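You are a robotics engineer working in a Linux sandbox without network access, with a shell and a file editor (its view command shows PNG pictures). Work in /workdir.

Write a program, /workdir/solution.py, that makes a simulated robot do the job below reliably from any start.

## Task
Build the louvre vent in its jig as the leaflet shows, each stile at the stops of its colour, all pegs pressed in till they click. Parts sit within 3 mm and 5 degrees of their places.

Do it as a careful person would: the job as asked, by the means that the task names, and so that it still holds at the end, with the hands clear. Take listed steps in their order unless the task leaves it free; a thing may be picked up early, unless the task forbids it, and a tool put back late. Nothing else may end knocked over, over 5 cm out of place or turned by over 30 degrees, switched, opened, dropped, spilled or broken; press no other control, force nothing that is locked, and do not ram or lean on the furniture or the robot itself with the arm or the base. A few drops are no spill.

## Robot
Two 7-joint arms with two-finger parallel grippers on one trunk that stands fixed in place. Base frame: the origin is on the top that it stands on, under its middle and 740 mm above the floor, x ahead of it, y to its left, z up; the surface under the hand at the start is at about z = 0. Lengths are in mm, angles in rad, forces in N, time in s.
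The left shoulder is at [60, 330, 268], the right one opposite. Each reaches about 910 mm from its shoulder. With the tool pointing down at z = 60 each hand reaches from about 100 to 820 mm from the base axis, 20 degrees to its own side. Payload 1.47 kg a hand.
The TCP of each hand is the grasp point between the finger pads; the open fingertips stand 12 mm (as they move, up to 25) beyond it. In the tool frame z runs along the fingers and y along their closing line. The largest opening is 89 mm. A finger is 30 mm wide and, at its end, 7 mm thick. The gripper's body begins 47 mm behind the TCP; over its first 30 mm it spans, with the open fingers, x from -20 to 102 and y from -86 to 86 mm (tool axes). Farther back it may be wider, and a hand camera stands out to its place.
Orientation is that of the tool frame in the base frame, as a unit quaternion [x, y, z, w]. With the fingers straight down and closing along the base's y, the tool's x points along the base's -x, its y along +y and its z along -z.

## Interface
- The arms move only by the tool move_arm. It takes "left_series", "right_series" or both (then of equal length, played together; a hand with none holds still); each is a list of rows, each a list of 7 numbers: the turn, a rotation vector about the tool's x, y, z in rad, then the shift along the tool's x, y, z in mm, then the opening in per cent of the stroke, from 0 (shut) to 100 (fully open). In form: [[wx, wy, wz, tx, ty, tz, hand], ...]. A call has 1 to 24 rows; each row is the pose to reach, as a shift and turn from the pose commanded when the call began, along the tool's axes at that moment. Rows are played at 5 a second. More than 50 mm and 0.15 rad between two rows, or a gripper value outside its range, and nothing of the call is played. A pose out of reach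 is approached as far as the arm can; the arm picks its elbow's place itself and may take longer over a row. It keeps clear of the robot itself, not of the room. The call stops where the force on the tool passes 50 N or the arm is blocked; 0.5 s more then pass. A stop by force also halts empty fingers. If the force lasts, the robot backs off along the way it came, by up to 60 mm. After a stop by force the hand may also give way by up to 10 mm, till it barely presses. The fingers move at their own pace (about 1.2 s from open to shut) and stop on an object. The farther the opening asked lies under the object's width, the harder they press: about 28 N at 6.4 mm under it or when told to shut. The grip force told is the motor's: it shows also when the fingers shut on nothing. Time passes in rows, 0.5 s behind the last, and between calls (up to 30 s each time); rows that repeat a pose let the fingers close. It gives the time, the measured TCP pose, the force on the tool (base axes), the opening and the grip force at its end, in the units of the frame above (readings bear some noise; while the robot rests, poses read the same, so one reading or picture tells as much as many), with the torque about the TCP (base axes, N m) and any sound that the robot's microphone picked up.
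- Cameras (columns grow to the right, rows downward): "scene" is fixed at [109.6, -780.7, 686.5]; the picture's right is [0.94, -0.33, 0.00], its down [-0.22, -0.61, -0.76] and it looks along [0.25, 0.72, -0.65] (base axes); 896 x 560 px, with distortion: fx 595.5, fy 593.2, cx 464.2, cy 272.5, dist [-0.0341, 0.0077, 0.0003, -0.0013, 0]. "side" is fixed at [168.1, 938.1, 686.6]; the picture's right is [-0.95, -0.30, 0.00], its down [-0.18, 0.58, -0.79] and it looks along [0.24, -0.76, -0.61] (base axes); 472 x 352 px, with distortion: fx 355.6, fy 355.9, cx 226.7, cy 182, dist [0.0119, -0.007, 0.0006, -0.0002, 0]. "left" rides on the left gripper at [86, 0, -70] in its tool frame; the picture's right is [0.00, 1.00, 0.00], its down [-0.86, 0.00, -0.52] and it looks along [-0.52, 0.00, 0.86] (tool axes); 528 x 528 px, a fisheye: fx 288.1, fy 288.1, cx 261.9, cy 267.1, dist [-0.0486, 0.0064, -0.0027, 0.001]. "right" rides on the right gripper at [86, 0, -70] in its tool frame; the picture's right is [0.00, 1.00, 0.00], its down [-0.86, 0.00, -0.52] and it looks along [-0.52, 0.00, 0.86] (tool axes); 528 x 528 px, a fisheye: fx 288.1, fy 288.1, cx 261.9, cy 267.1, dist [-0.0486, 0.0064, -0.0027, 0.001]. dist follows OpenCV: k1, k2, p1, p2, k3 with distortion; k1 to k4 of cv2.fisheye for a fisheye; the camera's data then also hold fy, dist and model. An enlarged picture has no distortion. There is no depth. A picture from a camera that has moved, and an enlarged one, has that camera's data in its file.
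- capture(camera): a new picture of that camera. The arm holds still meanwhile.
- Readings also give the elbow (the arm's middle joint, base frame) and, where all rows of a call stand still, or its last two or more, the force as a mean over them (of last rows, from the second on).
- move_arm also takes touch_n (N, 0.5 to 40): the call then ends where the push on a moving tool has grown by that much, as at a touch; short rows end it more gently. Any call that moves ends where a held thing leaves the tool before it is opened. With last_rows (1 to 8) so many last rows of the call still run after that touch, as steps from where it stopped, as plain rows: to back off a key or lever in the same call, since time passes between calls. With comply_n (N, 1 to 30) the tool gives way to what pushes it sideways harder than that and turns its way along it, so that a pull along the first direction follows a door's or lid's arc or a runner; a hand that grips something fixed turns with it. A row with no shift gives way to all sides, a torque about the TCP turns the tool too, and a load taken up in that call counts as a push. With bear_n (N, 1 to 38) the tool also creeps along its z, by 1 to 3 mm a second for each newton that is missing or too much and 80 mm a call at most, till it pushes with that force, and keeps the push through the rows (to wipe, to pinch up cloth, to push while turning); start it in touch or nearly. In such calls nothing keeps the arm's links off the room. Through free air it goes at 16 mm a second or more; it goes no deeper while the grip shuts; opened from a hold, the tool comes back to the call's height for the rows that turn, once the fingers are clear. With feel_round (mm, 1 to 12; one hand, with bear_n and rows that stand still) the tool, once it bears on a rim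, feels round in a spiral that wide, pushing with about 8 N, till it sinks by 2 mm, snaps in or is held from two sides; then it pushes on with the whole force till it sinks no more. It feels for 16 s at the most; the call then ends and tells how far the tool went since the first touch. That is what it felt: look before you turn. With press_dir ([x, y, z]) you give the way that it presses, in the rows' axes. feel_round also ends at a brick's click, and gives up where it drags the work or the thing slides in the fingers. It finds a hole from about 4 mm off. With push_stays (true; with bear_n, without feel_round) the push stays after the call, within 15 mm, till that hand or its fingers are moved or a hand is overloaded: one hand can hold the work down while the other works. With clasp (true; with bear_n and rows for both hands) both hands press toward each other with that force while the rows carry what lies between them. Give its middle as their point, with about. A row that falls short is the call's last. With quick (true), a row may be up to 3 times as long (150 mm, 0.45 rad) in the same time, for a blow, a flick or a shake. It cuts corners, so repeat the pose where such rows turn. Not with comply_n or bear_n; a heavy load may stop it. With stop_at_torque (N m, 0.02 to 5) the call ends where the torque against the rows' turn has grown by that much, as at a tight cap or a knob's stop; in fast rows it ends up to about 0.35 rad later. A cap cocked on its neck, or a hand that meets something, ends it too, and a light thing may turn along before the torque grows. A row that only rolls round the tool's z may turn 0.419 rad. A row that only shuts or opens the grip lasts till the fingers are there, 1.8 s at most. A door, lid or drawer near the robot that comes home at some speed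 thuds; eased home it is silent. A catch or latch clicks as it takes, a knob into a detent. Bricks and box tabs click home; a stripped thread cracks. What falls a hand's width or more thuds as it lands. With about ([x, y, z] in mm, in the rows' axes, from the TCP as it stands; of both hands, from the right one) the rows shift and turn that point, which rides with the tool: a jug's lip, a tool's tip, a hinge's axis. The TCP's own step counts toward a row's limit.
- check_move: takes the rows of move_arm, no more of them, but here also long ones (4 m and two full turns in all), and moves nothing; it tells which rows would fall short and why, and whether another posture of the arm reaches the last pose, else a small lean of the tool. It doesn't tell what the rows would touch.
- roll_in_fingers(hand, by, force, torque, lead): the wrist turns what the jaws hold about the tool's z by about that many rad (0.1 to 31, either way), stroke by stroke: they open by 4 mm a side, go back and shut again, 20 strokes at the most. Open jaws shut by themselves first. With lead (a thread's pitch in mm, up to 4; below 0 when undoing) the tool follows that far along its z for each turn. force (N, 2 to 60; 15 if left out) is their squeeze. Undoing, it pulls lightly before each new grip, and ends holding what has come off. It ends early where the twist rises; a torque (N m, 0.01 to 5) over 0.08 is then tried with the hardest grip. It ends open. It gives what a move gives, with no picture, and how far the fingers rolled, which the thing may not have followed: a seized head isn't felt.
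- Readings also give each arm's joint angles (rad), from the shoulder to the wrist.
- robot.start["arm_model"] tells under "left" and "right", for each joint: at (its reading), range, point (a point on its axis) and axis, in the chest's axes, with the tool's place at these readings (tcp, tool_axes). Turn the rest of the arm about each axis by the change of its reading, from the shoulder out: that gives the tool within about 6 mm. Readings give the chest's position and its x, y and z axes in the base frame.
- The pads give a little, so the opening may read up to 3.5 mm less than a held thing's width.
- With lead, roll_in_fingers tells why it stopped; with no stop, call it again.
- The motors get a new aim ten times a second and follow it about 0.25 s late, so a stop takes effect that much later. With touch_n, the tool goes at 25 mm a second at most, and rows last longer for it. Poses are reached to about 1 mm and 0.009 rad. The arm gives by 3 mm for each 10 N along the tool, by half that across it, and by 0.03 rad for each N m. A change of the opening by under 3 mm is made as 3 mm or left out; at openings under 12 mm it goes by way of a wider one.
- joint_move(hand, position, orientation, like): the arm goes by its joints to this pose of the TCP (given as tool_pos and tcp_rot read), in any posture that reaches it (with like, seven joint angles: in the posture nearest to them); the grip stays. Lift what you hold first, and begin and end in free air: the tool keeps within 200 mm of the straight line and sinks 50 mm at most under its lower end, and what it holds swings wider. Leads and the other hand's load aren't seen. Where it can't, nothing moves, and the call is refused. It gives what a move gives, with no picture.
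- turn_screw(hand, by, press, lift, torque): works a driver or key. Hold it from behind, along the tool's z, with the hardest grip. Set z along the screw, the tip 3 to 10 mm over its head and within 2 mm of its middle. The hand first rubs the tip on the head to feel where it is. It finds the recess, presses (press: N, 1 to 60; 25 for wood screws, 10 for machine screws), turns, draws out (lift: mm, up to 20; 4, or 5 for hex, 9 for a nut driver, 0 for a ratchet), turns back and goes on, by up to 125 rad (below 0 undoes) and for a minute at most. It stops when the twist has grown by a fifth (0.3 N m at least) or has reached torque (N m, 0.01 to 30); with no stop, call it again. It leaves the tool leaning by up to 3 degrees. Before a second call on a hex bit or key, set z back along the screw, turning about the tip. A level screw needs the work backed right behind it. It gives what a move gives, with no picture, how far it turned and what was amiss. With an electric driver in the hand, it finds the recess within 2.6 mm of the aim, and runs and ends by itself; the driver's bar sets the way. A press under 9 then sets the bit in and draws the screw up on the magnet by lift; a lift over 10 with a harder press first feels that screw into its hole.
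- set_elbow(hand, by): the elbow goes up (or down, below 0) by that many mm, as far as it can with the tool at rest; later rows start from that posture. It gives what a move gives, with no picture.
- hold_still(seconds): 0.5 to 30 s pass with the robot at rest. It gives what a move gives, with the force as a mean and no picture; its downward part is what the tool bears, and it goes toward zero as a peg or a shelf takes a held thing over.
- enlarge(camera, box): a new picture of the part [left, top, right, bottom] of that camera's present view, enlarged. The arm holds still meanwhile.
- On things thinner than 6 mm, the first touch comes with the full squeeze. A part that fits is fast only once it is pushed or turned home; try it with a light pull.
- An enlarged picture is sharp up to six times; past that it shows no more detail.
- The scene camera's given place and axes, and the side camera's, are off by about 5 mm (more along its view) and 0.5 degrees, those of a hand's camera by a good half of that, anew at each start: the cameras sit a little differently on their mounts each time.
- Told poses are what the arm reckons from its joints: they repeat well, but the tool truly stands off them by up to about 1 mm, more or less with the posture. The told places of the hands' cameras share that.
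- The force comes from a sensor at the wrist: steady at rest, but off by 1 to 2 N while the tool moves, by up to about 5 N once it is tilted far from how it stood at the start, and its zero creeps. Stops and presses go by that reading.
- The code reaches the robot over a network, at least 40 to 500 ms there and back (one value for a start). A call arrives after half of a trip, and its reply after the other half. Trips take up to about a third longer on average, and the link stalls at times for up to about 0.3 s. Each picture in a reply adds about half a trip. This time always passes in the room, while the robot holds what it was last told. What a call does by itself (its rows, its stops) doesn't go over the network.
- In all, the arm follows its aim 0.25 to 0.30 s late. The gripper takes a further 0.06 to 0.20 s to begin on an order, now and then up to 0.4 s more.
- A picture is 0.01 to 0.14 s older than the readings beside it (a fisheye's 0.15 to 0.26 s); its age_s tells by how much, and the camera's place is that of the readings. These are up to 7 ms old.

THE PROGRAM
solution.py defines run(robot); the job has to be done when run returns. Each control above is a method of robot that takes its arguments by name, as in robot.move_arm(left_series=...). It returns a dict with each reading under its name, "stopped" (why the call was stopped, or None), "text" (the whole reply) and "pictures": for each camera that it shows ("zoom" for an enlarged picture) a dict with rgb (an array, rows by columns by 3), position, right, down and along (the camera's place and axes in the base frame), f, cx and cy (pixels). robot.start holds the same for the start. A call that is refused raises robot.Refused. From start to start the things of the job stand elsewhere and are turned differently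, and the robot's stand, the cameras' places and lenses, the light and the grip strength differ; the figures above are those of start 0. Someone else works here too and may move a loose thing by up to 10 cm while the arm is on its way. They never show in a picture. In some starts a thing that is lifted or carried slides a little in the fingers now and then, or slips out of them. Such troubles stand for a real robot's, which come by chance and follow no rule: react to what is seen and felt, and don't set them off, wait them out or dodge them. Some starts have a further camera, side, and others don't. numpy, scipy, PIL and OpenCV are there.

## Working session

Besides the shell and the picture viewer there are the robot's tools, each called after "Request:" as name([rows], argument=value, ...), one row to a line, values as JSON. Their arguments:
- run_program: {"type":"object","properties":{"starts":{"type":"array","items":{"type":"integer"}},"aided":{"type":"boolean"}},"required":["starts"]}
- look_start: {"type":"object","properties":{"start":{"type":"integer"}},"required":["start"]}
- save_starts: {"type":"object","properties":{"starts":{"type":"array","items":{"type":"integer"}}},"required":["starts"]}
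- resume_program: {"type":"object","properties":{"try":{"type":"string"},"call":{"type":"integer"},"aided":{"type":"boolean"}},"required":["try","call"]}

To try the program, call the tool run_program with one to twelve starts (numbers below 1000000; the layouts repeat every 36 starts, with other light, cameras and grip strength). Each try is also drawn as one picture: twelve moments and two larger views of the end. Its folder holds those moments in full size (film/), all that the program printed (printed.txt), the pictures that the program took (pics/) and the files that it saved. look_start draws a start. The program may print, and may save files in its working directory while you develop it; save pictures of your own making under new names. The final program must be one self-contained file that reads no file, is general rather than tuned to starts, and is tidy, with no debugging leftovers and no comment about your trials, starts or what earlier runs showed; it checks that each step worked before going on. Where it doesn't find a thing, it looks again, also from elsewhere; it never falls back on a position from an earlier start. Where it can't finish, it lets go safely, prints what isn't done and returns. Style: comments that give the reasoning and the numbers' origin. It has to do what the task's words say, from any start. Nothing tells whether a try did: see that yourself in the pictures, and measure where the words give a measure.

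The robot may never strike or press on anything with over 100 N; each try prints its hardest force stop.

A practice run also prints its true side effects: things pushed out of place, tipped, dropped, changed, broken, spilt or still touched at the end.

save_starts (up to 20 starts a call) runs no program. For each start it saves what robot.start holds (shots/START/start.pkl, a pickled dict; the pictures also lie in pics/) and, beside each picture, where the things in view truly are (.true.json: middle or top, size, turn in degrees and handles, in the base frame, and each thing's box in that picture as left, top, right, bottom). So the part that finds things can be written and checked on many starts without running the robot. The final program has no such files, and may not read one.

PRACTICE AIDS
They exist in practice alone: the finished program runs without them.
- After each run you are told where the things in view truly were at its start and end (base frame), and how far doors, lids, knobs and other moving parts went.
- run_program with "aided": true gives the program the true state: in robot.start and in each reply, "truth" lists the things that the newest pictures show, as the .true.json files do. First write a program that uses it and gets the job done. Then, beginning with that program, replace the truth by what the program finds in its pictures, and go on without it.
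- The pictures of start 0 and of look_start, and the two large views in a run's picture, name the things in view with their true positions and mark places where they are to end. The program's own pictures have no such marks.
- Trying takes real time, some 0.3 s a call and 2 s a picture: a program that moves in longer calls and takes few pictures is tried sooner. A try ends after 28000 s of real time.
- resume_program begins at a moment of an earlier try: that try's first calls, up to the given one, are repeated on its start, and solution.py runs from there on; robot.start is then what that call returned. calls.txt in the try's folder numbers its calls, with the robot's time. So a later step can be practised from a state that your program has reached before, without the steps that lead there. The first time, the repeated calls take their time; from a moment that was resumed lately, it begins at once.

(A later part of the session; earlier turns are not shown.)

Request:
run_program(starts=[36,37,38,39,40,41,42,43,44,45,46,47], aided=true)

```text
start 36: the program ran to its end; ended at 1450 s after 860 calls; force stops 0; side effects: none; picture: runs/030_start36/film.png
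truly, at the start (base frame, mm): red-marked stile middle [383.0, -179.0, 20.0], turned -3.0 degrees; lapped rail middle [411.0, -323.0, 20.0], turned 90.0 degrees; cover bead middle [335.0, 402.0, 6.0], turned -4.0 degrees; blue-marked stile middle [339.0, -241.0, 20.0], turned 4.0 degrees; lapped rail middle [366.0, -413.0, 20.0], turned 77.0 degrees; cover bead middle [335.0, 534.0, 6.0], turned -151.0 degrees; louvre slat middle [242.0, 328.0, 30.0], turned 93.0 degrees; louvre slat middle [251.0, 300.0, 30.0], turned 93.0 degrees; louvre slat middle [261.0, 271.0, 30.0], turned 93.0 degrees; louvre slat middle [270.0, 242.0, 30.0], turned 93.0 degrees; louvre slat middle [279.0, 214.0, 30.0], turned 93.0 degrees; corner peg middle [472.0, 331.0, 35.0], turned -90.0 degrees; button peg middle [597.0, 386.0, 6.0], turned -50.0 degrees; corner peg middle [472.0, 297.0, 35.0], turned -90.0 degrees; button peg middle [421.0, 280.0, 6.0], turned 124.0 degrees; corner peg middle [472.0, 263.0, 35.0], turned -90.0 degrees
truly, at the end (base frame, mm): red-marked stile middle [274.0, 16.0, 32.0], turned -90.0 degrees; lapped rail middle [365.0, -102.0, 32.0], turned 90.0 degrees; cover bead middle [274.0, 15.0, 58.0], turned -90.0 degrees; blue-marked stile middle [456.0, 15.0, 32.0], turned -90.0 degrees; lapped rail middle [365.0, 132.0, 32.0], turned 90.0 degrees; cover bead middle [456.0, 15.0, 58.0], turned 90.0 degrees; louvre slat middle [365.0, -57.0, 33.0], turned 90.0 degrees; louvre slat middle [364.0, -21.0, 33.0], turned -90.0 degrees; louvre slat middle [364.0, 15.0, 33.0], turned 90.0 degrees; louvre slat middle [365.0, 51.0, 33.0], turned 90.0 degrees; louvre slat middle [364.0, 87.0, 33.0], turned 90.0 degrees; corner peg middle [274.0, 133.0, 43.0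], turned -148.0 degrees; button peg middle [456.0, -39.0, 57.0], turned -141.0 degrees; corner peg middle [456.0, 132.0, 43.0], turned -121.0 degrees; button peg middle [273.0, -38.0, 57.0], turned -17.0 degrees; corner peg middle [456.0, -102.0, 43.0], turned -149.0 degrees
[312] slat 4: the slat slipped out of the fingers
[350] slat 4: the slat slipped out of the fingers
[860] end 30 button peg 2443s cpu 295s

start 37: the program ran to its end; ended at 1257 s after 753 calls; force stops 0; side effects: none; picture: runs/030_start37/film.png
truly, at the start (base frame, mm): red-marked stile middle [319.0, -197.0, 20.0], turned -4.0 degrees; lapped rail middle [286.0, -345.0, 20.0], turned 94.0 degrees; cover bead middle [503.0, 403.0, 6.0], turned -2.0 degrees; blue-marked stile middle [347.0, -257.0, 20.0], turned -1.0 degrees; lapped rail middle [408.0, -412.0, 20.0], turned -93.0 degrees; cover bead middle [271.0, 523.0, 6.0], turned -49.0 degrees; louvre slat middle [320.0, 340.0, 30.0], turned 76.0 degrees; louvre slat middle [320.0, 310.0, 30.0], turned 76.0 degrees; louvre slat middle [320.0, 280.0, 30.0], turned 76.0 degrees; louvre slat middle [320.0, 250.0, 30.0], turned 76.0 degrees; louvre slat middle [320.0, 220.0, 30.0], turned 76.0 degrees; corner peg middle [472.0, 331.0, 35.0], turned -90.0 degrees; button peg middle [661.0, 226.0, 6.0], turned -37.0 degrees; corner peg middle [472.0, 297.0, 35.0], turned -90.0 degrees; button peg middle [562.0, 325.0, 6.0], turned -41.0 degrees; corner peg middle [472.0, 263.0, 35.0], turned -90.0 degrees
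truly, at the end (base frame, mm): red-marked stile middle [274.0, 16.0, 32.0], turned -90.0 degrees; lapped rail middle [365.0, -102.0, 32.0], turned 90.0 degrees; cover bead middle [275.0, 15.0, 58.0], turned -90.0 degrees; blue-marked stile middle [457.0, 15.0, 32.0], turned -90.0 degrees; lapped rail middle [365.0, 132.0, 32.0], turned -90.0 degrees; cover bead middle [457.0, 14.0, 58.0], turned 90.0 degrees; louvre slat middle [365.0, -57.0, 33.0], turned 90.0 degrees; louvre slat middle [365.0, -21.0, 33.0], turned 90.0 degrees; louvre slat middle [365.0, 15.0, 33.0], turned 90.0 degrees; louvre slat middle [365.0, 51.0, 33.0], turned 90.0 degrees; louvre slat middle [365.0, 87.0, 33.0], turned 90.0 degrees; corner peg middle [274.0, 133.0, 43.0], turned -150.0 degrees; button peg middle [661.0, 226.0, 6.0], turned -37.0 degrees; corner peg middle [456.0, 132.0, 43.0], turned -120.0 degrees; button peg middle [456.0, 68.0, 68.0], turned -110.0 degrees; corner peg middle [456.0, -103.0, 43.0], turned -151.0 degrees
[681] button peg: the button peg did not come between the fingers
[739] button peg: no hand can bring the button peg to its place
[739] button peg: no hand can bring the button peg to its place
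[749] button peg: no hand can bring the button peg to its place
[749] button peg: no hand can bring the button peg to its place
[751] button peg: no hand can bring the button peg to its place
[751] button peg: no hand can bring the button peg to its place
[753] button peg: no hand can bring the button peg to its place
[753] button peg: no hand can bring the button peg to its place
[753] Traceback (most recent call last):
  File "solution.py", line 2335, in run
    (job.attempt(name, step) if hasattr(job, 'attempt') else step())
     ~~~~~~~~~~~^^^^^^^^^^^^
  File "solution.py", line 2161, in attempt
    raise Stuck("it failed eight times")
<run_path>.Stuck: it failed eight times

[753] end 26 button peg 1799s cpu 137s

start 38: the program ran to its end; ended at 2497 s after 1752 calls; force stops 0; side effects: none; picture: runs/030_start38/film.png
truly, at the start (base frame, mm): red-marked stile middle [330.0, -199.0, 20.0], turned 1.0 degrees; lapped rail middle [438.0, -358.0, 20.0], turned -88.0 degrees; cover bead middle [373.0, 414.0, 6.0], turned 4.0 degrees; blue-marked stile middle [308.0, -280.0, 20.0], turned -1.0 degrees; lapped rail middle [334.0, -436.0, 20.0], turned -90.0 degrees; cover bead middle [180.0, 499.0, 6.0], turned -113.0 degrees; louvre slat middle [255.0, 330.0, 30.0], turned 88.0 degrees; louvre slat middle [262.0, 301.0, 30.0], turned 88.0 degrees; louvre slat middle [269.0, 271.0, 30.0], turned 88.0 degrees; louvre slat middle [275.0, 242.0, 30.0], turned 88.0 degrees; louvre slat middle [282.0, 213.0, 30.0], turned 88.0 degrees; corner peg middle [472.0, 331.0, 35.0], turned -90.0 degrees; button peg middle [384.0, 290.0, 6.0], turned -149.0 degrees; corner peg middle [472.0, 297.0, 35.0], turned -90.0 degrees; button peg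 middle [575.0, 204.0, 6.0], turned -28.0 degrees; corner peg middle [472.0, 263.0, 35.0], turned -90.0 degrees
truly, at the end (base frame, mm): red-marked stile middle [274.0, 15.0, 35.0], turned -90.0 degrees; lapped rail middle [438.0, -358.0, 20.0], turned -88.0 degrees; cover bead middle [373.0, 414.0, 6.0], turned 4.0 degrees; blue-marked stile middle [484.0, 16.0, 38.0], turned -89.0 degrees; lapped rail middle [334.0, -436.0, 20.0], turned -90.0 degrees; cover bead middle [180.0, 499.0, 6.0], turned -113.0 degrees; louvre slat middle [412.0, -46.0, 50.0], turned 93.0 degrees; louvre slat middle [378.0, -35.0, 20.0], turned 106.0 degrees; louvre slat middle [378.0, 36.0, 16.0], turned 89.0 degrees; louvre slat middle [377.0, 19.0, 26.0], turned -58.0 degrees; louvre slat middle [379.0, 58.0, 30.0], turned 116.0 degrees; corner peg middle [472.0, 331.0, 35.0], turned -90.0 degrees; button peg middle [384.0, 290.0, 7.0], turned -148.0 degrees; corner peg middle [472.0, 297.0, 35.0], turned -90.0 degrees; button peg middle [575.0, 204.0, 6.0], turned -28.0 degrees; corner peg middle [472.0, 263.0, 35.0], turned -90.0 degrees
[195] slat 1: the slat is not fully in its grooves
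[249] slat 1: the slat had to be turned over
[282] slat 1: the slat slipped out of the fingers
[306] slat 1: the slat is not where it was seen
[343] slat 1: the slat is not fully in its grooves
[394] slat 1: the slat had to be turned over
[552] slat 2: the slat does not go into its grooves
[866] slat 5: the slat is not fully in its grooves
[1158] slat 5: the slat is not where it was seen
[1416] slat 5: the slat is not where it was seen
[1522] slat 5: the slat did not come between the fingers
[1646] slat 5: the slat did not come between the fingers
[1684] slat 5: the slat is not where it was seen
[1717] slat 5: the slat is not where it was seen
[1750] slat 5: the slat is not where it was seen
[1750] Traceback (most recent call last):
  File "solution.py", line 2335, in run
    (job.attempt(name, step) if hasattr(job, 'attempt') else step())
     ~~~~~~~~~~~^^^^^^^^^^^^
  File "solution.py", line 2161, in attempt
    raise Stuck("it failed eight times")
<run_path>.Stuck: it failed eight times

[1752] end 10 slat 5 4402s cpu 1522s

start 39: the program ran to its end; ended at 3024 s after 2001 calls; force stops 0; side effects: none; picture: runs/030_start39/film.png
truly, at the start (base frame, mm): red-marked stile middle [291.0, -184.0, 20.0], turned 5.0 degrees; lapped rail middle [350.0, -323.0, 20.0], turned -99.0 degrees; cover bead middle [338.0, 400.0, 6.0], turned -179.0 degrees; blue-marked stile middle [288.0, -258.0, 20.0], turned 0.0 degrees; lapped rail middle [396.0, -431.0, 20.0], turned 110.0 degrees; cover bead middle [266.0, 521.0, 6.0], turned -139.0 degrees; louvre slat middle [272.0, 333.0, 30.0], turned 69.0 degrees; louvre slat middle [268.0, 303.0, 30.0], turned 69.0 degrees; louvre slat middle [265.0, 273.0, 30.0], turned 69.0 degrees; louvre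 slat middle [261.0, 243.0, 30.0], turned 69.0 degrees; louvre slat middle [257.0, 213.0, 30.0], turned 69.0 degrees; corner peg middle [422.0, 331.0, 35.0], turned -90.0 degrees; button peg middle [596.0, 294.0, 6.0], turned 56.0 degrees; corner peg middle [422.0, 297.0, 35.0], turned -90.0 degrees; button peg middle [543.0, 301.0, 6.0], turned -48.0 degrees; corner peg middle [422.0, 263.0, 35.0], turned -90.0 degrees
truly, at the end (base frame, mm): 
[311] slat 4: the slat is not fully in its grooves
[397] slat 5: the slat is not fully in its grooves
[442] slat 5: the slat had to be turned over
[486] slat 5: the slat is not fully in its grooves
[519] slat 5: the slat had to be turned over
[558] slat 5: the slat is not fully in its grooves
[591] slat 5: the slat had to be turned over
[893] button peg: the button peg did not come between the fingers
[1016] button peg: the button peg is not in its hole
[1275] button peg: the button peg is not where it was seen
[1538] button peg: the button peg is not where it was seen
[1600] button peg: the button peg is not where it was seen
[1761] button peg: the button peg had to be drawn into the open
[1995] button peg: no hand can bring the button peg to its place
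[1995] button peg: no hand can bring the button peg to its place
[2001] button peg: no hand can bring the button peg to its place
[2001] Traceback (most recent call last):
  File "solution.py", line 2335, in run
    (job.attempt(name, step) if hasattr(job, 'attempt') else step())
     ~~~~~~~~~~~^^^^^^^^^^^^
  File "solution.py", line 2161, in attempt
    raise Stuck("it failed eight times")
<run_path>.Stuck: it failed eight times

[2001] end 27 button peg 5558s cpu 1316s

start 40: the program ran to its end; ended at 2259 s after 1644 calls; force stops 0; side effects: pressed on post with the arm or base; picture: runs/030_start40/film.png
truly, at the start (base frame, mm): red-marked stile middle [336.0, -202.0, 20.0], turned 0.0 degrees; lapped rail middle [313.0, -346.0, 20.0], turned -84.0 degrees; cover bead middle [348.0, 389.0, 6.0], turned -5.0 degrees; blue-marked stile middle [422.0, -267.0, 20.0], turned -7.0 degrees; lapped rail middle [413.0, -445.0, 20.0], turned 93.0 degrees; cover bead middle [368.0, 480.0, 6.0], turned 18.0 degrees; louvre slat middle [329.0, 323.0, 30.0], turned 75.0 degrees; louvre slat middle [328.0, 293.0, 30.0], turned 75.0 degrees; louvre slat middle [328.0, 263.0, 30.0], turned 75.0 degrees; louvre slat middle [328.0, 233.0, 30.0], turned 75.0 degrees; louvre slat middle [327.0, 203.0, 30.0], turned 75.0 degrees; corner peg middle [472.0, 331.0, 35.0], turned -90.0 degrees; button peg middle [565.0, 368.0, 6.0], turned 15.0 degrees; corner peg middle [472.0, 297.0, 35.0], turned -90.0 degrees; button peg middle [537.0, 296.0, 8.0], turned 170.0 degrees; corner peg middle [472.0, 263.0, 35.0], turned -90.0 degrees
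truly, at the end (base frame, mm): red-marked stile middle [274.0, 15.0, 32.0], turned -90.0 degrees; lapped rail middle [365.0, -102.0, 32.0], turned -90.0 degrees; cover bead middle [277.0, 11.0, 58.0], turned -89.0 degrees; blue-marked stile middle [456.0, 15.0, 32.0], turned -90.0 degrees; lapped rail middle [365.0, 132.0, 32.0], turned 90.0 degrees; cover bead middle [456.0, 14.0, 58.0], turned -90.0 degrees; louvre slat middle [365.0, -57.0, 33.0], turned 90.0 degrees; louvre slat middle [365.0, -21.0, 33.0], turned 90.0 degrees; louvre slat middle [366.0, 15.0, 33.0], turned 90.0 degrees; louvre slat middle [366.0, 51.0, 33.0], turned 90.0 degrees; louvre slat middle [365.0, 87.0, 33.0], turned 90.0 degrees; corner peg middle [274.0, 132.0, 43.0], turned -150.0 degrees; button peg middle [325.0, -227.0, 7.0], turned 177.0 degrees; corner peg middle [456.0, -102.0, 43.0], turned -150.0 degrees; button peg middle [537.0, 296.0, 8.0], turned 170.0 degrees; corner peg middle [274.0, -102.0, 43.0], turned -149.0 degrees
[141] blue stile: the blue stile did not come between the fingers
[259] slat 3: the slat slipped out of the fingers
[464] corner peg: the corner peg slipped out of the fingers
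[722] corner peg: the corner peg did not come between the fingers
[824] corner peg: the corner peg did not come between the fingers
[856] corner peg: the corner peg did not come between the fingers
[961] corner peg: the corner peg did not come between the fingers
[998] corner peg: the corner peg did not come between the fingers
[1100] corner peg: the corner peg did not come between the fingers
[1136] corner peg: the corner peg did not come between the fingers
[1459] button peg: the button peg slipped out of the fingers
[1520] button peg: the button peg slipped out of the fingers
[1609] button peg: the right hand was stopped on its way: stopped in row 2 (right hand): the arm was blocked (forearm on something outside); the commanded pose is now the measured one
[1613] button peg: the right hand was stopped on its way: stopped in row 6 (right hand): the arm was blocked (forearm on something outside); the commanded pose is now the measured one
[1617] button peg: the right hand was stopped on its way: stopped in row 10 (right hand): the arm was blocked (forearm on something outside); the commanded pose is now the measured one
[1621] button peg: the right hand was stopped on its way: stopped in row 9 (right hand): the arm was blocked (forearm on something outside); the commanded pose is now the measured one
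[1625] button peg: the right hand was stopped on its way: stopped in row 6 (right hand): the arm was blocked (forearm on something outside); the commanded pose is now the measured one
[1629] button peg: the right hand was stopped on its way: stopped in row 6 (right hand): the arm was blocked (forearm on something outside); the commanded pose is now the measured one
[1633] button peg: the right hand was stopped on its way: stopped in row 7 (right hand): the arm was blocked (forearm on something outside); the commanded pose is now the measured one
[1633] Traceback (most recent call last):
  File "solution.py", line 2335, in run
    (job.attempt(name, step) if hasattr(job, 'attempt') else step())
     ~~~~~~~~~~~^^^^^^^^^^^^
  File "solution.py", line 2161, in attempt
    raise Stuck("it failed eight times")
<run_path>.Stuck: it failed eight times

[1644] end 24 button peg 3389s cpu 559s

start 41: the program ran to its end; ended at 2045 s after 845 calls; force stops 0; side effects: none; picture: runs/030_start41/film.png
truly, at the start (base frame, mm): red-marked stile middle [413.0, -178.0, 20.0], turned 4.0 degrees; lapped rail middle [343.0, -316.0, 20.0], turned -91.0 degrees; cover bead middle [401.0, 426.0, 6.0], turned 2.0 degrees; blue-marked stile middle [408.0, -262.0, 20.0], turned -1.0 degrees; lapped rail middle [275.0, -418.0, 20.0], turned 74.0 degrees; cover bead middle [437.0, 506.0, 6.0], turned -169.0 degrees; louvre slat middle [253.0, 329.0, 30.0], turned 75.0 degrees; louvre slat middle [253.0, 299.0, 30.0], turned 75.0 degrees; louvre slat middle [253.0, 269.0, 30.0], turned 75.0 degrees; louvre slat middle [253.0, 239.0, 30.0], turned 75.0 degrees; louvre slat middle [253.0, 209.0, 30.0], turned 75.0 degrees; corner peg middle [417.0, 304.0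, 35.0], turned -88.0 degrees; button peg middle [585.0, 323.0, 6.0], turned 61.0 degrees; corner peg middle [418.0, 270.0, 35.0], turned -88.0 degrees; button peg middle [639.0, 297.0, 6.0], turned -19.0 degrees; corner peg middle [420.0, 236.0, 35.0], turned -88.0 degrees
truly, at the end (base frame, mm): red-marked stile middle [274.0, 15.0, 32.0], turned -90.0 degrees; lapped rail middle [343.0, -316.0, 20.0], turned -91.0 degrees; cover bead middle [401.0, 426.0, 6.0], turned 2.0 degrees; blue-marked stile middle [456.0, 14.0, 32.0], turned -90.0 degrees; lapped rail middle [275.0, -418.0, 20.0], turned 74.0 degrees; cover bead middle [437.0, 506.0, 6.0], turned -169.0 degrees; louvre slat middle [359.0, -33.0, 37.0], turned 111.0 degrees; louvre slat middle [364.0, -77.0, 60.0], turned -93.0 degrees; louvre slat middle [365.0, 14.0, 33.0], turned 90.0 degrees; louvre slat middle [365.0, 50.0, 33.0], turned 90.0 degrees; louvre slat middle [364.0, 86.0, 33.0], turned 90.0 degrees; corner peg middle [417.0, 304.0, 35.0], turned -88.0 degrees; button peg middle [585.0, 323.0, 6.0], turned 61.0 degrees; corner peg middle [418.0, 270.0, 35.0], turned -88.0 degrees; button peg middle [639.0, 297.0, 6.0], turned -19.0 degrees; corner peg middle [420.0, 236.0, 35.0], turned -88.0 degrees
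[205] slat 1: the slat is not fully in its grooves
[250] slat 1: the slat had to be turned over
[378] slat 3: the slat is not fully in its grooves
[421] slat 3: the slat had to be turned over
[459] slat 3: the slat is not fully in its grooves
[577] slat 4: the slat is not fully in its grooves
[611] slat 4: the slat is not fully in its grooves
[646] slat 4: the slat did not come between the fingers
[680] slat 4: the slat had to be turned over
[722] slat 4: the slat is not fully in its grooves
[757] slat 4: the slat did not come between the fingers
[834] slat 4: the slat does not go into its grooves
[835] Traceback (most recent call last):
  File "solution.py", line 2335, in run
    (job.attempt(name, step) if hasattr(job, 'attempt') else step())
     ~~~~~~~~~~~^^^^^^^^^^^^
  File "solution.py", line 2147, in attempt
    self.unload()
    ~~~~~~~~~~~^^
  File "solution.py", line 1897, in unload
    raise Stuck(f"there is no room to lay the {thing.shape.name} down")
<run_path>.Stuck: there is no room to lay the slat down

[845] end 9 slat 4 3732s cpu 1277s

start 42: the program ran to its end; ended at 1375 s after 911 calls; force stops 1, the hardest at 50 N; side effects: pressed on post with the arm or base; picture: runs/030_start42/film.png
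truly, at the start (base frame, mm): red-marked stile middle [345.0, -180.0, 20.0], turned -6.0 degrees; lapped rail middle [355.0, -321.0, 20.0], turned -90.0 degrees; cover bead middle [298.0, 410.0, 6.0], turned 0.0 degrees; blue-marked stile middle [310.0, -267.0, 20.0], turned 3.0 degrees; lapped rail middle [344.0, -392.0, 20.0], turned -79.0 degrees; cover bead middle [545.0, 433.0, 6.0], turned 170.0 degrees; louvre slat middle [236.0, 333.0, 30.0], turned 100.0 degrees; louvre slat middle [248.0, 306.0, 30.0], turned 100.0 degrees; louvre slat middle [261.0, 279.0, 30.0], turned 100.0 degrees; louvre slat middle [273.0, 251.0, 30.0], turned 100.0 degrees; louvre slat middle [285.0, 224.0, 30.0], turned 100.0 degrees; corner peg middle [472.0, 331.0, 35.0], turned -90.0 degrees; button peg middle [386.0, 269.0, 6.0], turned -139.0 degrees; corner peg middle [472.0, 297.0, 35.0], turned -90.0 degrees; button peg middle [614.0, 236.0, 6.0], turned -26.0 degrees; corner peg middle [472.0, 263.0, 35.0], turned -90.0 degrees
truly, at the end (base frame, mm): red-marked stile middle [273.0, 15.0, 32.0], turned -90.0 degrees; lapped rail middle [364.0, -102.0, 32.0], turned -90.0 degrees; cover bead middle [273.0, 15.0, 58.0], turned -90.0 degrees; blue-marked stile middle [456.0, 15.0, 32.0], turned -90.0 degrees; lapped rail middle [365.0, 132.0, 32.0], turned -90.0 degrees; cover bead middle [455.0, 16.0, 58.0], turned 90.0 degrees; louvre slat middle [364.0, -57.0, 33.0], turned 90.0 degrees; louvre slat middle [364.0, -21.0, 33.0], turned 90.0 degrees; louvre slat middle [365.0, 15.0, 33.0], turned 90.0 degrees; louvre slat middle [365.0, 51.0, 33.0], turned 90.0 degrees; louvre slat middle [365.0, 87.0, 33.0], turned 90.0 degrees; corner peg middle [456.0, 133.0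, 43.0], turned -120.0 degrees; button peg middle [456.0, 70.0, 57.0], turned 48.0 degrees; corner peg middle [274.0, 132.0, 43.0], turned -148.0 degrees; button peg middle [273.0, -39.0, 57.0], turned 11.0 degrees; corner peg middle [456.0, -102.0, 43.0], turned -153.0 degrees
[320] slat 4: the slat is not fully in its grooves
[345] slat 4: the slat had to be turned over
[362] slat 4: the slat did not come between the fingers
[380] slat 4: the slat did not come between the fingers
[723] button peg: the button peg was not gripped
[911] end 30 button peg 2555s cpu 227s

start 43: the program ran to its end; ended at 1333 s after 884 calls; force stops 1, the hardest at 50 N; side effects: pressed on post with the arm or base; picture: runs/030_start43/film.png
truly, at the start (base frame, mm): red-marked stile middle [321.0, -176.0, 20.0], turned -4.0 degrees; lapped rail middle [363.0, -305.0, 20.0], turned -85.0 degrees; cover bead middle [443.0, 410.0, 6.0], turned 0.0 degrees; blue-marked stile middle [393.0, -236.0, 20.0], turned -1.0 degrees; lapped rail middle [284.0, -416.0, 20.0], turned 69.0 degrees; cover bead middle [206.0, 409.0, 6.0], turned 174.0 degrees; louvre slat middle [251.0, 330.0, 30.0], turned 79.0 degrees; louvre slat middle [253.0, 300.0, 30.0], turned 79.0 degrees; louvre slat middle [254.0, 270.0, 30.0], turned 79.0 degrees; louvre slat middle [256.0, 240.0, 30.0], turned 79.0 degrees; louvre slat middle [257.0, 210.0, 30.0], turned 79.0 degrees; corner peg middle [435.0, 338.0, 35.0], turned -85.0 degrees; button peg middle [577.0, 350.0, 6.0], turned 130.0 degrees; corner peg middle [438.0, 304.0, 35.0], turned -85.0 degrees; button peg middle [572.0, 295.0, 6.0], turned 152.0 degrees; corner peg middle [441.0, 270.0, 35.0], turned -85.0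 degrees
truly, at the end (base frame, mm): red-marked stile middle [274.0, 16.0, 32.0], turned -90.0 degrees; lapped rail middle [365.0, -101.0, 32.0], turned -90.0 degrees; cover bead middle [456.0, 15.0, 58.0], turned -90.0 degrees; blue-marked stile middle [456.0, 16.0, 32.0], turned -90.0 degrees; lapped rail middle [365.0, 133.0, 32.0], turned 90.0 degrees; cover bead middle [273.0, 15.0, 58.0], turned 90.0 degrees; louvre slat middle [365.0, -57.0, 33.0], turned 90.0 degrees; louvre slat middle [364.0, -21.0, 33.0], turned 90.0 degrees; louvre slat middle [365.0, 15.0, 33.0], turned 90.0 degrees; louvre slat middle [365.0, 51.0, 33.0], turned 90.0 degrees; louvre slat middle [364.0, 87.0, 33.0], turned 90.0 degrees; corner peg middle [273.0, 133.0, 43.0], turned -149.0 degrees; button peg middle [239.0, -204.0, 6.0], turned 139.0 degrees; corner peg middle [456.0, 133.0, 43.0], turned -120.0 degrees; button peg middle [273.0, -38.0, 68.0], turned 48.0 degrees; corner peg middle [456.0, -102.0, 43.0], turned -149.0 degrees
[667] button peg: the right hand fell short of its aim
[842] button peg: the right hand was stopped on its way: stopped in row 8 (right hand): the arm was blocked (forearm on something outside); the commanded pose is now the measured one
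[846] button peg: the right hand was stopped on its way: stopped in row 2 (right hand): the arm was blocked (forearm on something outside); the commanded pose is now the measured one
[850] button peg: the right hand was stopped on its way: stopped in row 2 (right hand): the arm was blocked (forearm on something outside); the commanded pose is now the measured one
[854] button peg: the right hand was stopped on its way: stopped in row 2 (right hand): the arm was blocked (forearm on something outside); the commanded pose is now the measured one
[858] button peg: the right hand was stopped on its way: stopped in row 7 (right hand): the arm was blocked (forearm on something outside); the commanded pose is now the measured one
[862] button peg: the right hand was stopped on its way: stopped in row 4 (right hand): the arm was blocked (forearm on something outside); the commanded pose is now the measured one
[866] button peg: the right hand was stopped on its way: stopped in row 4 (right hand): the arm was blocked (forearm on something outside); the commanded pose is now the measured one
[870] button peg: the right hand was stopped on its way: stopped in row 4 (right hand): the arm was blocked (forearm on something outside); the commanded pose is now the measured one
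[870] Traceback (most recent call last):
  File "solution.py", line 2335, in run
    (job.attempt(name, step) if hasattr(job, 'attempt') else step())
     ~~~~~~~~~~~^^^^^^^^^^^^
  File "solution.py", line 2161, in attempt
    raise Stuck("it failed eight times")
<run_path>.Stuck: it failed eight times

[884] end 26 button peg 1896s cpu 118s

start 44: the program ran to its end; ended at 1394 s after 818 calls; force stops 0; side effects: pressed on post with the arm or base; picture: runs/030_start44/film.png
truly, at the start (base frame, mm): red-marked stile middle [419.0, -178.0, 20.0], turned -1.0 degrees; lapped rail middle [329.0, -324.0, 20.0], turned -93.0 degrees; cover bead middle [345.0, 405.0, 6.0], turned 0.0 degrees; blue-marked stile middle [436.0, -265.0, 20.0], turned 2.0 degrees; lapped rail middle [265.0, -408.0, 20.0], turned -85.0 degrees; cover bead middle [271.0, 481.0, 6.0], turned 166.0 degrees; louvre slat middle [252.0, 340.0, 30.0], turned 84.0 degrees; louvre slat middle [256.0, 310.0, 30.0], turned 84.0 degrees; louvre slat middle [261.0, 281.0, 30.0], turned 84.0 degrees; louvre slat middle [265.0, 251.0, 30.0], turned 84.0 degrees; louvre slat middle [269.0, 221.0, 30.0], turned 84.0 degrees; corner peg middle [457.0, 348.0, 35.0], turned -91.0 degrees; button peg middle [554.0, 333.0, 6.0], turned -1.0 degrees; corner peg middle [456.0, 314.0, 35.0], turned -91.0 degrees; button peg middle [637.0, 267.0, 6.0], turned 106.0 degrees; corner peg middle [456.0, 280.0, 35.0], turned -91.0 degrees
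truly, at the end (base frame, mm): red-marked stile middle [274.0, 14.0, 32.0], turned -90.0 degrees; lapped rail middle [364.0, -102.0, 32.0], turned -90.0 degrees; cover bead middle [274.0, 14.0, 58.0], turned -90.0 degrees; blue-marked stile middle [456.0, 15.0, 32.0], turned -90.0 degrees; lapped rail middle [364.0, 132.0, 32.0], turned -90.0 degrees; cover bead middle [457.0, 15.0, 58.0], turned 90.0 degrees; louvre slat middle [366.0, -58.0, 33.0], turned 90.0 degrees; louvre slat middle [365.0, -22.0, 33.0], turned 90.0 degrees; louvre slat middle [365.0, 14.0, 33.0], turned 90.0 degrees; louvre slat middle [365.0, 50.0, 33.0], turned 90.0 degrees; louvre slat middle [365.0, 86.0, 33.0], turned 90.0 degrees; corner peg middle [456.0, 132.0, 43.0], turned -121.0 degrees; button peg middle [554.0, 333.0, 6.0], turned -1.0 degrees; corner peg middle [274.0, 131.0, 43.0], turned -151.0 degrees; button peg middle [637.0, 267.0, 6.0], turned 106.0 degrees; corner peg middle [273.0, -103.0, 43.0], turned -151.0 degrees
[325] slat 4: the slat is not fully in its grooves
[350] slat 4: the slat had to be turned over
[430] slat 5: the slat is not fully in its grooves
[471] slat 5: the slat had to be turned over
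[779] button peg: the right hand was stopped on its way: stopped in row 14 (right hand): the arm was blocked (forearm on something outside); the commanded pose is now the measured one
[783] button peg: the right hand was stopped on its way: stopped in row 4 (right hand): the arm was blocked (forearm on something outside); the commanded pose is now the measured one
[787] button peg: the right hand was stopped on its way: stopped in row 4 (right hand): the arm was blocked (forearm on something outside); the commanded pose is now the measured one
[791] button peg: the right hand was stopped on its way: stopped in row 5 (right hand): the arm was blocked (forearm on something outside); the commanded pose is now the measured one
[795] button peg: the right hand was stopped on its way: stopped in row 6 (right hand): the arm was blocked (forearm on something outside); the commanded pose is now the measured one
[799] button peg: the right hand was stopped on its way: stopped in row 6 (right hand): the arm was blocked (forearm on something outside); the commanded pose is now the measured one
[803] button peg: the right hand was stopped on its way: stopped in row 6 (right hand): the arm was blocked (forearm on something outside); the commanded pose is now the measured one
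[807] button peg: the right hand was stopped on its way: stopped in row 7 (right hand): the arm was blocked (forearm on something outside); the commanded pose is now the measured one
[807] Traceback (most recent call last):
  File "solution.py", line 2335, in run
    (job.attempt(name, step) if hasattr(job, 'attempt') else step())
     ~~~~~~~~~~~^^^^^^^^^^^^
  File "solution.py", line 2161, in attempt
    raise Stuck("it failed eight times")
<run_path>.Stuck: it failed eight times

[818] end 23 button peg 2642s cpu 471s

start 45: the program ran to its end; ended at 979 s after 754 calls; force stops 0; side effects: pressed on post with the arm or base; picture: runs/030_start45/film.png
truly, at the start (base frame, mm): red-marked stile middle [361.0, -179.0, 20.0], turned 0.0 degrees; lapped rail middle [318.0, -307.0, 20.0], turned -97.0 degrees; cover bead middle [361.0, 396.0, 6.0], turned 2.0 degrees; blue-marked stile middle [341.0, -238.0, 20.0], turned -4.0 degrees; lapped rail middle [428.0, -425.0, 20.0], turned -127.0 degrees; cover bead middle [245.0, 468.0, 6.0], turned -10.0 degrees; louvre slat middle [353.0, 327.0, 30.0], turned 73.0 degrees; louvre slat middle [351.0, 297.0, 30.0], turned 73.0 degrees; louvre slat middle [350.0, 267.0, 30.0], turned 73.0 degrees; louvre slat middle [348.0, 237.0, 30.0], turned 73.0 degrees; louvre slat middle [347.0, 207.0, 30.0], turned 73.0 degrees; corner peg middle [472.0, 336.0, 35.0], turned -89.0 degrees; button peg middle [542.0, 389.0, 6.0], turned 31.0 degrees; corner peg middle [472.0, 302.0, 35.0], turned -89.0 degrees; button peg middle [697.0, 229.0, 6.0], turned 59.0 degrees; corner peg middle [473.0, 268.0, 35.0], turned -89.0 degrees
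truly, at the end (base frame, mm): red-marked stile middle [274.0, 15.0, 32.0], turned -90.0 degrees; lapped rail middle [364.0, -102.0, 32.0], turned -90.0 degrees; cover bead middle [274.0, 13.0, 58.0], turned -90.0 degrees; blue-marked stile middle [456.0, 15.0, 32.0], turned -90.0 degrees; lapped rail middle [365.0, 132.0, 32.0], turned -90.0 degrees; cover bead middle [456.0, 14.0, 58.0], turned -90.0 degrees; louvre slat middle [364.0, -57.0, 33.0], turned 90.0 degrees; louvre slat middle [364.0, -21.0, 33.0], turned 90.0 degrees; louvre slat middle [365.0, 15.0, 33.0], turned 90.0 degrees; louvre slat middle [365.0, 51.0, 33.0], turned 90.0 degrees; louvre slat middle [365.0, 87.0, 33.0], turned 90.0 degrees; corner peg middle [274.0, 133.0, 43.0], turned -150.0 degrees; button peg middle [542.0, 389.0, 6.0], turned 31.0 degrees; corner peg middle [456.0, 133.0, 43.0], turned -120.0 degrees; button peg middle [697.0, 229.0, 6.0], turned 59.0 degrees; corner peg middle [273.0, -102.0, 43.0], turned 176.0 degrees
[143] blue stile: the blue stile slipped out of the fingers
[467] corner peg: the corner peg slipped out of the fingers
[490] corner peg: the corner peg did not come between the fingers
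[710] button peg: the right hand was stopped on its way: stopped in row 13 (right hand): the arm was blocked (forearm on something outside); the commanded pose is now the measured one
[714] button peg: the right hand was stopped on its way: stopped in row 2 (right hand): the arm was blocked (forearm on something outside); the commanded pose is now the measured one
[718] button peg: the right hand was stopped on its way: stopped in row 2 (right hand): the arm was blocked (forearm on something outside); the commanded pose is now the measured one
[722] button peg: the right hand was stopped on its way: stopped in row 2 (right hand): the arm was blocked (forearm on something outside); the commanded pose is now the measured one
[726] button peg: the right hand was stopped on its way: stopped in row 2 (right hand): the arm was blocked (forearm on something outside); the commanded pose is now the measured one
[730] button peg: the right hand was stopped on its way: stopped in row 2 (right hand): the arm was blocked (forearm on something outside); the commanded pose is now the measured one
[734] button peg: the right hand was stopped on its way: stopped in row 2 (right hand): the arm was blocked (forearm on something outside); the commanded pose is now the measured one
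[738] button peg: the right hand was stopped on its way: stopped in row 1 (right hand): the arm was blocked (forearm on something outside); the commanded pose is now the measured one
[738] Traceback (most recent call last):
  File "solution.py", line 2335, in run
    (job.attempt(name, step) if hasattr(job, 'attempt') else step())
     ~~~~~~~~~~~^^^^^^^^^^^^
  File "solution.py", line 2161, in attempt
    raise Stuck("it failed eight times")
<run_path>.Stuck: it failed eight times

[754] end 23 button peg 1435s cpu 139s

start 46: the program ran to its end; ended at 1018 s after 789 calls; force stops 0; side effects: none; picture: runs/030_start46/film.png
truly, at the start (base frame, mm): red-marked stile middle [390.0, -201.0, 20.0], turned 0.0 degrees; lapped rail middle [447.0, -453.0, 20.0], turned -100.0 degrees; cover bead middle [359.0, 413.0, 6.0], turned -5.0 degrees; blue-marked stile middle [377.0, -270.0, 20.0], turned 9.0 degrees; lapped rail middle [391.0, -356.0, 20.0], turned -91.0 degrees; cover bead middle [435.0, 549.0, 6.0], turned 155.0 degrees; louvre slat middle [296.0, 329.0, 30.0], turned 78.0 degrees; louvre slat middle [298.0, 299.0, 30.0], turned 78.0 degrees; louvre slat middle [299.0, 269.0, 30.0], turned 78.0 degrees; louvre slat middle [300.0, 239.0, 30.0], turned 78.0 degrees; louvre slat middle [301.0, 209.0, 30.0], turned 78.0 degrees; corner peg middle [461.0, 336.0, 35.0], turned -104.0 degrees; button peg middle [639.0, 330.0, 6.0], turned -77.0 degrees; corner peg middle [453.0, 303.0, 35.0], turned -104.0 degrees; button peg middle [632.0, 255.0, 6.0], turned -34.0 degrees; corner peg middle [444.0, 270.0, 35.0], turned -104.0 degrees
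truly, at the end (base frame, mm): red-marked stile middle [274.0, 15.0, 32.0], turned -90.0 degrees; lapped rail middle [365.0, 132.0, 32.0], turned -90.0 degrees; cover bead middle [274.0, 16.0, 58.0], turned -90.0 degrees; blue-marked stile middle [456.0, 14.0, 32.0], turned -90.0 degrees; lapped rail middle [364.0, -102.0, 32.0], turned -90.0 degrees; cover bead middle [455.0, 14.0, 58.0], turned 90.0 degrees; louvre slat middle [364.0, -57.0, 33.0], turned 90.0 degrees; louvre slat middle [364.0, -21.0, 33.0], turned 90.0 degrees; louvre slat middle [364.0, 15.0, 33.0], turned 90.0 degrees; louvre slat middle [364.0, 51.0, 33.0], turned 90.0 degrees; louvre slat middle [364.0, 87.0, 33.0], turned 90.0 degrees; corner peg middle [273.0, -102.0, 43.0], turned -150.0 degrees; button peg middle [456.0, 68.0, 57.0], turned -85.0 degrees; corner peg middle [456.0, -103.0, 43.0], turned -151.0 degrees; button peg middle [456.0, -40.0, 57.0], turned -118.0 degrees; corner peg middle [273.0, 132.0, 43.0], turned -151.0 degrees
[789] end 30 button peg 1721s cpu 78s

start 47: the program ran to its end; ended at 1504 s after 926 calls; force stops 0; side effects: none; picture: runs/030_start47/film.png
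truly, at the start (base frame, mm): red-marked stile middle [275.0, -539.0, 20.0], turned -4.0 degrees; lapped rail middle [255.0, -675.0, 20.0], turned -84.0 degrees; cover bead middle [330.0, 84.0, 6.0], turned -10.0 degrees; blue-marked stile middle [312.0, -603.0, 20.0], turned 1.0 degrees; lapped rail middle [396.0, -754.0, 20.0], turned 102.0 degrees; cover bead middle [285.0, 210.0, 6.0], turned -2.0 degrees; louvre slat middle [169.0, -11.0, 30.0], turned 92.0 degrees; louvre slat middle [178.0, -39.0, 30.0], turned 92.0 degrees; louvre slat middle [186.0, -68.0, 30.0], turned 92.0 degrees; louvre slat middle [195.0, -97.0, 30.0], turned 92.0 degrees; louvre slat middle [203.0, -126.0, 30.0], turned 92.0 degrees; corner peg middle [539.0, -55.0, 35.0], turned -88.0 degrees; button peg middle [442.0, -72.0, 6.0], turned 103.0 degrees; corner peg middle [540.0, -89.0, 35.0], turned -88.0 degrees; button peg middle [450.0, 12.0, 6.0], turned 54.0 degrees; corner peg middle [542.0, -123.0, 35.0], turned -88.0 degrees
truly, at the end (base frame, mm): red-marked stile middle [223.0, -335.0, 32.0], turned -90.0 degrees; lapped rail middle [314.0, -452.0, 32.0], turned -90.0 degrees; cover bead middle [223.0, -335.0, 58.0], turned -90.0 degrees; blue-marked stile middle [406.0, -336.0, 32.0], turned -90.0 degrees; lapped rail middle [314.0, -218.0, 32.0], turned 90.0 degrees; cover bead middle [406.0, -335.0, 58.0], turned 91.0 degrees; louvre slat middle [315.0, -408.0, 33.0], turned 90.0 degrees; louvre slat middle [315.0, -372.0, 33.0], turned 90.0 degrees; louvre slat middle [315.0, -336.0, 33.0], turned 90.0 degrees; louvre slat middle [315.0, -300.0, 33.0], turned 90.0 degrees; louvre slat middle [314.0, -264.0, 33.0], turned 90.0 degrees; corner peg middle [406.0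, -219.0, 43.0], turned -90.0 degrees; button peg middle [406.0, -390.0, 57.0], turned -51.0 degrees; corner peg middle [224.0, -218.0, 43.0], turned 178.0 degrees; button peg middle [223.0, -281.0, 57.0], turned 16.0 degrees; corner peg middle [406.0, -453.0, 43.0], turned -122.0 degrees
[172] slat 1: the slat is not fully in its grooves
[222] slat 1: the slat had to be turned over
[260] slat 1: the slat is not fully in its grooves
[311] slat 1: the slat had to be turned over
[452] slat 4: the slat is not fully in its grooves
[898] button peg: the button peg did not click
[926] end 30 button peg 3243s cpu 543s
```

```bash
cd /workdir; for s in 38 39 41 42 44 47; do echo == $s; grep -B5 "not fully in its grooves" runs/030_start$s/notes.txt | grep -v "sight\|^--\|not fully" | cut -c1-110 | head -8; done; echo; cat runs/030_start*/notes.txt | grep "inspect slat" | awk '{print $4, $NF}' | sort -n | tr '\n' ';'
```

```text
== 38
[183] in <[-0.3  0.2 -0.3] [ 0.2  1.5 46.6]> [ 0.7 -0.7 -2. ] True
[191] touch <[ 0.1 -0.   0. ] [0.  0.8 0.3]> [ 0.1 -0.5  0.1]
[195]       true-est inspect [-0.6 -3.1  4.4]
[195] inspect slat 0.71 <[0.8 0.3 0.2] [-0.  -1.2 -4.4]> 5.00
[329] in <[-0.  0. -0.] [ 0.5  1.8 46.9]> [ 0.7 -0.5 -0.5] True
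[339] touch <[-0.1 -0.1 -0.2] [0.1 0.3 0.3]> [ 0.8 -0.1  0.1]
[343]       true-est inspect [ 0.5 -3.3  4.2]
[343] inspect slat 0.68 <[ 1.   0.6 -0.1] [-0.  -1.1 -3.9]> 5.06
== 39
[289] in <[-0.   0.6 -0.1] [ 0.4  3.5 47.5]> [2.6 1.1 2.8] True
[307] touch <[-0.1 -0.1 -0.1] [ 0.7 -1.   2.4]> [1.2 0.6 1.1]
[311]       true-est inspect [ -9.8 -13.    6.2]
[311] inspect slat 0.17 <[ 1.4 -0.   1.2] [ 0.  -0.8  0.5]> 3.09
[374]       true-est held [-3. -4.  3.]
[376] in <[0.  0.3 0.1] [ 0.8  2.1 45.8]> [1.4 1.6 0.3] True
[395] touch <[-0.1  0.2  0.1] [ -0.1   0.4 -25.3]> [1.2 0.1 0.3]
[396] push <[-0.1  0.  -0.2] [  1.5   0.2 -24.3]> [1.4 0.  0.6]
== 41
[193] in <[0.1 0.1 0.1] [-0.3  2.1 46.5]> [-0.2 -0.5  0.2] True
[201] touch <[-0.1 -0.1 -0.2] [ 0.6  0.3 -0.1]> [ 0.  -0.6  0.6]
[205]       true-est inspect [-1.1 -3.1  4.9]
[205] inspect slat 0.77 <[ 0.7  0.2 -0. ] [-0.  -1.2 -4.5]> 5.03
[356] in <[-0.1 -0.1 -0.1] [ 0.1  2.1 46.6]> [-0.1 -0.5  0.6] True
[374] touch <[-0.3 -0.  -0.1] [ 0.3  0.3 -0.8]> [-1.1 -1.   1.9]
[378]       true-est inspect [-0.  -3.6  3.5]
[378] inspect slat 0.80 <[ 2.3  0.5 -0.2] [-0.  -0.6 -4.2]> 5.36
== 42
[298]       true-est held [-2.7 -6.   3.5]
[300] in <[ 0.  -0.1 -0.4] [ 0.4  2.4 46.4]> [ 0.8 -0.6  1.1] True
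[318] touch <[0.2 0.1 0.2] [  0.7   1.1 -26. ]> [-0.8  0.5  0.2]
[319] push <[0.2 0.  0.1] [  0.9   1.2 -26. ]> [-0.8  0.4  0.5]
== 44
[302]       true-est held [-4.2 -5.2  3.5]
[304] in <[ 0.   0.1 -0.2] [ 0.2  2.2 46.5]> [-1.1  0.  -0.7] True
[323] touch <[-0.  -0.1 -0. ] [  0.1   0.8 -26.3]> [-0.2 -0.2  1. ]
[324] push <[-0.  -0.1 -0. ] [  0.1   0.7 -26.3]> [-0.5 -0.5  1.7]
[409]       true-est held [-4.6 -5.6  2.7]
[411] in <[-0.1 -0.  -0. ] [ 0.8  1.8 46.7]> [-0.8 -0.1 -0.7] True
[428] touch <[0.1 0.1 0. ] [  0.9  -0.3 -26.3]> [-0.4 -0.9  1.9]
[429] push <[0.1 0.1 0. ] [  1.9  -0.4 -25.7]> [ 0.8 -0.8  1.7]
== 47
[160] in <[-0.1  0.2  0. ] [ 0.9  2.2 46.6]> [ 0.2  0.2 -0.5] True
[168] touch <[ 0.3 -0.  -0. ] [ 1.  -0.2 -0.7]> [-1.4 -3.1  4. ]
[172]       true-est inspect [-0.3  0.8 -1.9]
[172] inspect slat 0.49 <[-0.3  0.4  0. ] [-0.1  0.4  3.8]> 4.40
[246] in <[-0.1  0.   0.3] [ 1.3  2.2 46.6]> [-0.5 -0.6 -0.3] True
[256] touch <[-0.2 -0.2  0.2] [ 0.7  0.2 -0.7]> [ 0.2 -0.3  1. ]
[260]       true-est inspect [-0.8  0.9 -2.2]
[260] inspect slat 0.49 <[-0.3  0.3  0.1] [-0.1  0.4  3.8]> 4.36

0.17 3.09;0.19 2.70;0.49 4.36;0.49 4.40;0.51 5.05;0.55 4.91;0.57 4.76;0.64 3.87;0.68 5.06;0.69 4.09;0.70 4.39;0.70 4.97;0.71 5.00;0.73 1.57;0.74 1.62;0.74 3.09;0.74 4.66;0.75 3.58;0.75 4.61;0.76 0.77;0.76 2.28;0.76 3.67;0.76 4.95;0.76 5.03;0.77 0.41;0.77 5.03;0.78 4.05;0.78 5.66;0.79 0.63;0.79 1.07;0.79 2.14;0.80 5.36;0.83 1.12;0.83 3.80;0.83 4.46;0.84 2.18;0.85 3.04;0.85 3.73;0.85 3.89;0.85 4.22;0.86 4.25;0.87 2.28;0.87 3.04;0.87 3.08;0.87 4.12;0.88 1.73;0.89 0.64;0.89 0.67;0.89 1.45;0.89 4.30;0.90 2.30;0.90 3.34;0.91 0.49;0.91 1.00;0.91 2.84;0.91 3.55;0.91 4.30;0.92 0.61;0.92 1.98;0.92 2.89;0.92 3.74;0.93 0.39;0.93 3.36;0.93 3.68;0.94 1.12;0.94 1.89;0.95 1.05;0.97 0.50;
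```

```bash
cd /workdir; f(){ awk -v a=$2 -v b=$3 '{n=substr($1,2)+0} n>=a && n<=b' runs/030_start$1/notes.txt | grep -v "cand\|fallen " | cut -c1-130 | sed 's/np.float64//g'; echo; }; f 42 280 300; f 44 285 304; f 44 395 411; f 39 270 289;  cat runs/030_start*/notes.txt | grep -A3 "\] held" | grep "true-est held" | awk '{$1="";print}' | tr -d '[]' | awk '{d=sqrt($3^2+$4^2+$5^2); if(d>2.5) n++; t++} END{print n,t}'
```

```text
[282] take <[-180.    0.    0.] [28.   0.  26.8]> ((8.0), (16.5), (1.3333333333333333))
[287] confirm slat left 0.87 <[-1.2  0.  -0.3] [-0.4 -4.4  0. ]>
[287]       true-est take [-0.1  0.2 -0.4]
[289] confirm slat left 0.88 <[2.1 0.  0.2] [-0.7  0.7 -1.8]>
[289]       true-est take [ 0.7 -0.1  1.4]
[298] held 0.85 <[ 0.   0.  -0.1] [-2.6 -1.9 -5. ]>
[298] sight 0.77 <[-0.3 -0.   0.1] [-0.2  0.5  0.4]>
[298]       true-est held [-2.7 -6.   3.5]
[300] in <[ 0.  -0.1 -0.4] [ 0.4  2.4 46.4]> [ 0.8 -0.6  1.1] True

[286] take <[-180.    0.    0.] [28.   0.  26.8]> ((8.0), (16.5), (1.3333333333333333))
[291] confirm slat left 0.90 <[ 0.6 -0.   0.5] [-1.4 -1.7 -1.5]>
[291]       true-est take [-0.1  0.9 -0.6]
[293] confirm slat left 0.56 <[ 1.9 -0.  -0.3] [-0.6  1.3 -1.9]>
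[293]       true-est take [ 0.7 -0.3  1.3]
[302] held 0.84 <[0.2 0.  0.3] [-3.  -0.6 -5.8]>
[302] sight 0.80 <[-0.3 -0.   0. ] [-0.8 -0.1  0.1]>
[302]       true-est held [-4.2 -5.2  3.5]
[304] in <[ 0.   0.1 -0.2] [ 0.2  2.2 46.5]> [-1.1  0.  -0.7] True

[398] confirm slat left 0.91 <[0.7 0.  0.4] [-0.8 -1.8 -1.1]>
[398]       true-est take [-1.   1.2 -0.6]
[400] confirm slat left 0.84 <[ 0.2  0.  -0. ] [-1.   0.2 -1.2]>
[400]       true-est take [-0.   1.1  0.7]
[409] held 0.88 <[0.2 0.  0.4] [-3.8 -0.5 -4.2]>
[409] sight 0.83 <[-0.4  0.  -0. ] [-1.2 -0.7  0.5]>
[409]       true-est held [-4.6 -5.6  2.7]
[411] in <[-0.1 -0.  -0. ] [ 0.8  1.8 46.7]> [-0.8 -0.1 -0.7] True

[271] take <[  0. 180.   0.] [-8.   0.  26.8]> ((8.0), (16.5), (0.6666666666666666))
[276] confirm slat left 0.88 <[-4.  -0.  -0.3] [ 0.3  3.7 -0.8]>
[276]       true-est take [ 1.   0.9 -0.6]
[278] confirm slat left 0.85 <[ 1.3  0.  -0.1] [ 0.3  0.3 -2.1]>
[278]       true-est take [1.3 1.2 1.6]
[287] held 0.81 <[-0.1 -0.  -0.2] [-5.9  0.6  3.4]>
[287] sight 0.81 <[-0.1  0.2 -0. ] [ 0.  -0.5 -0.2]>
[287]       true-est held [-4.9  1.7 -0.8]
[289] in <[-0.   0.6 -0.1] [ 0.4  3.5 47.5]> [2.6 1.1 2.8] True

27 188
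```

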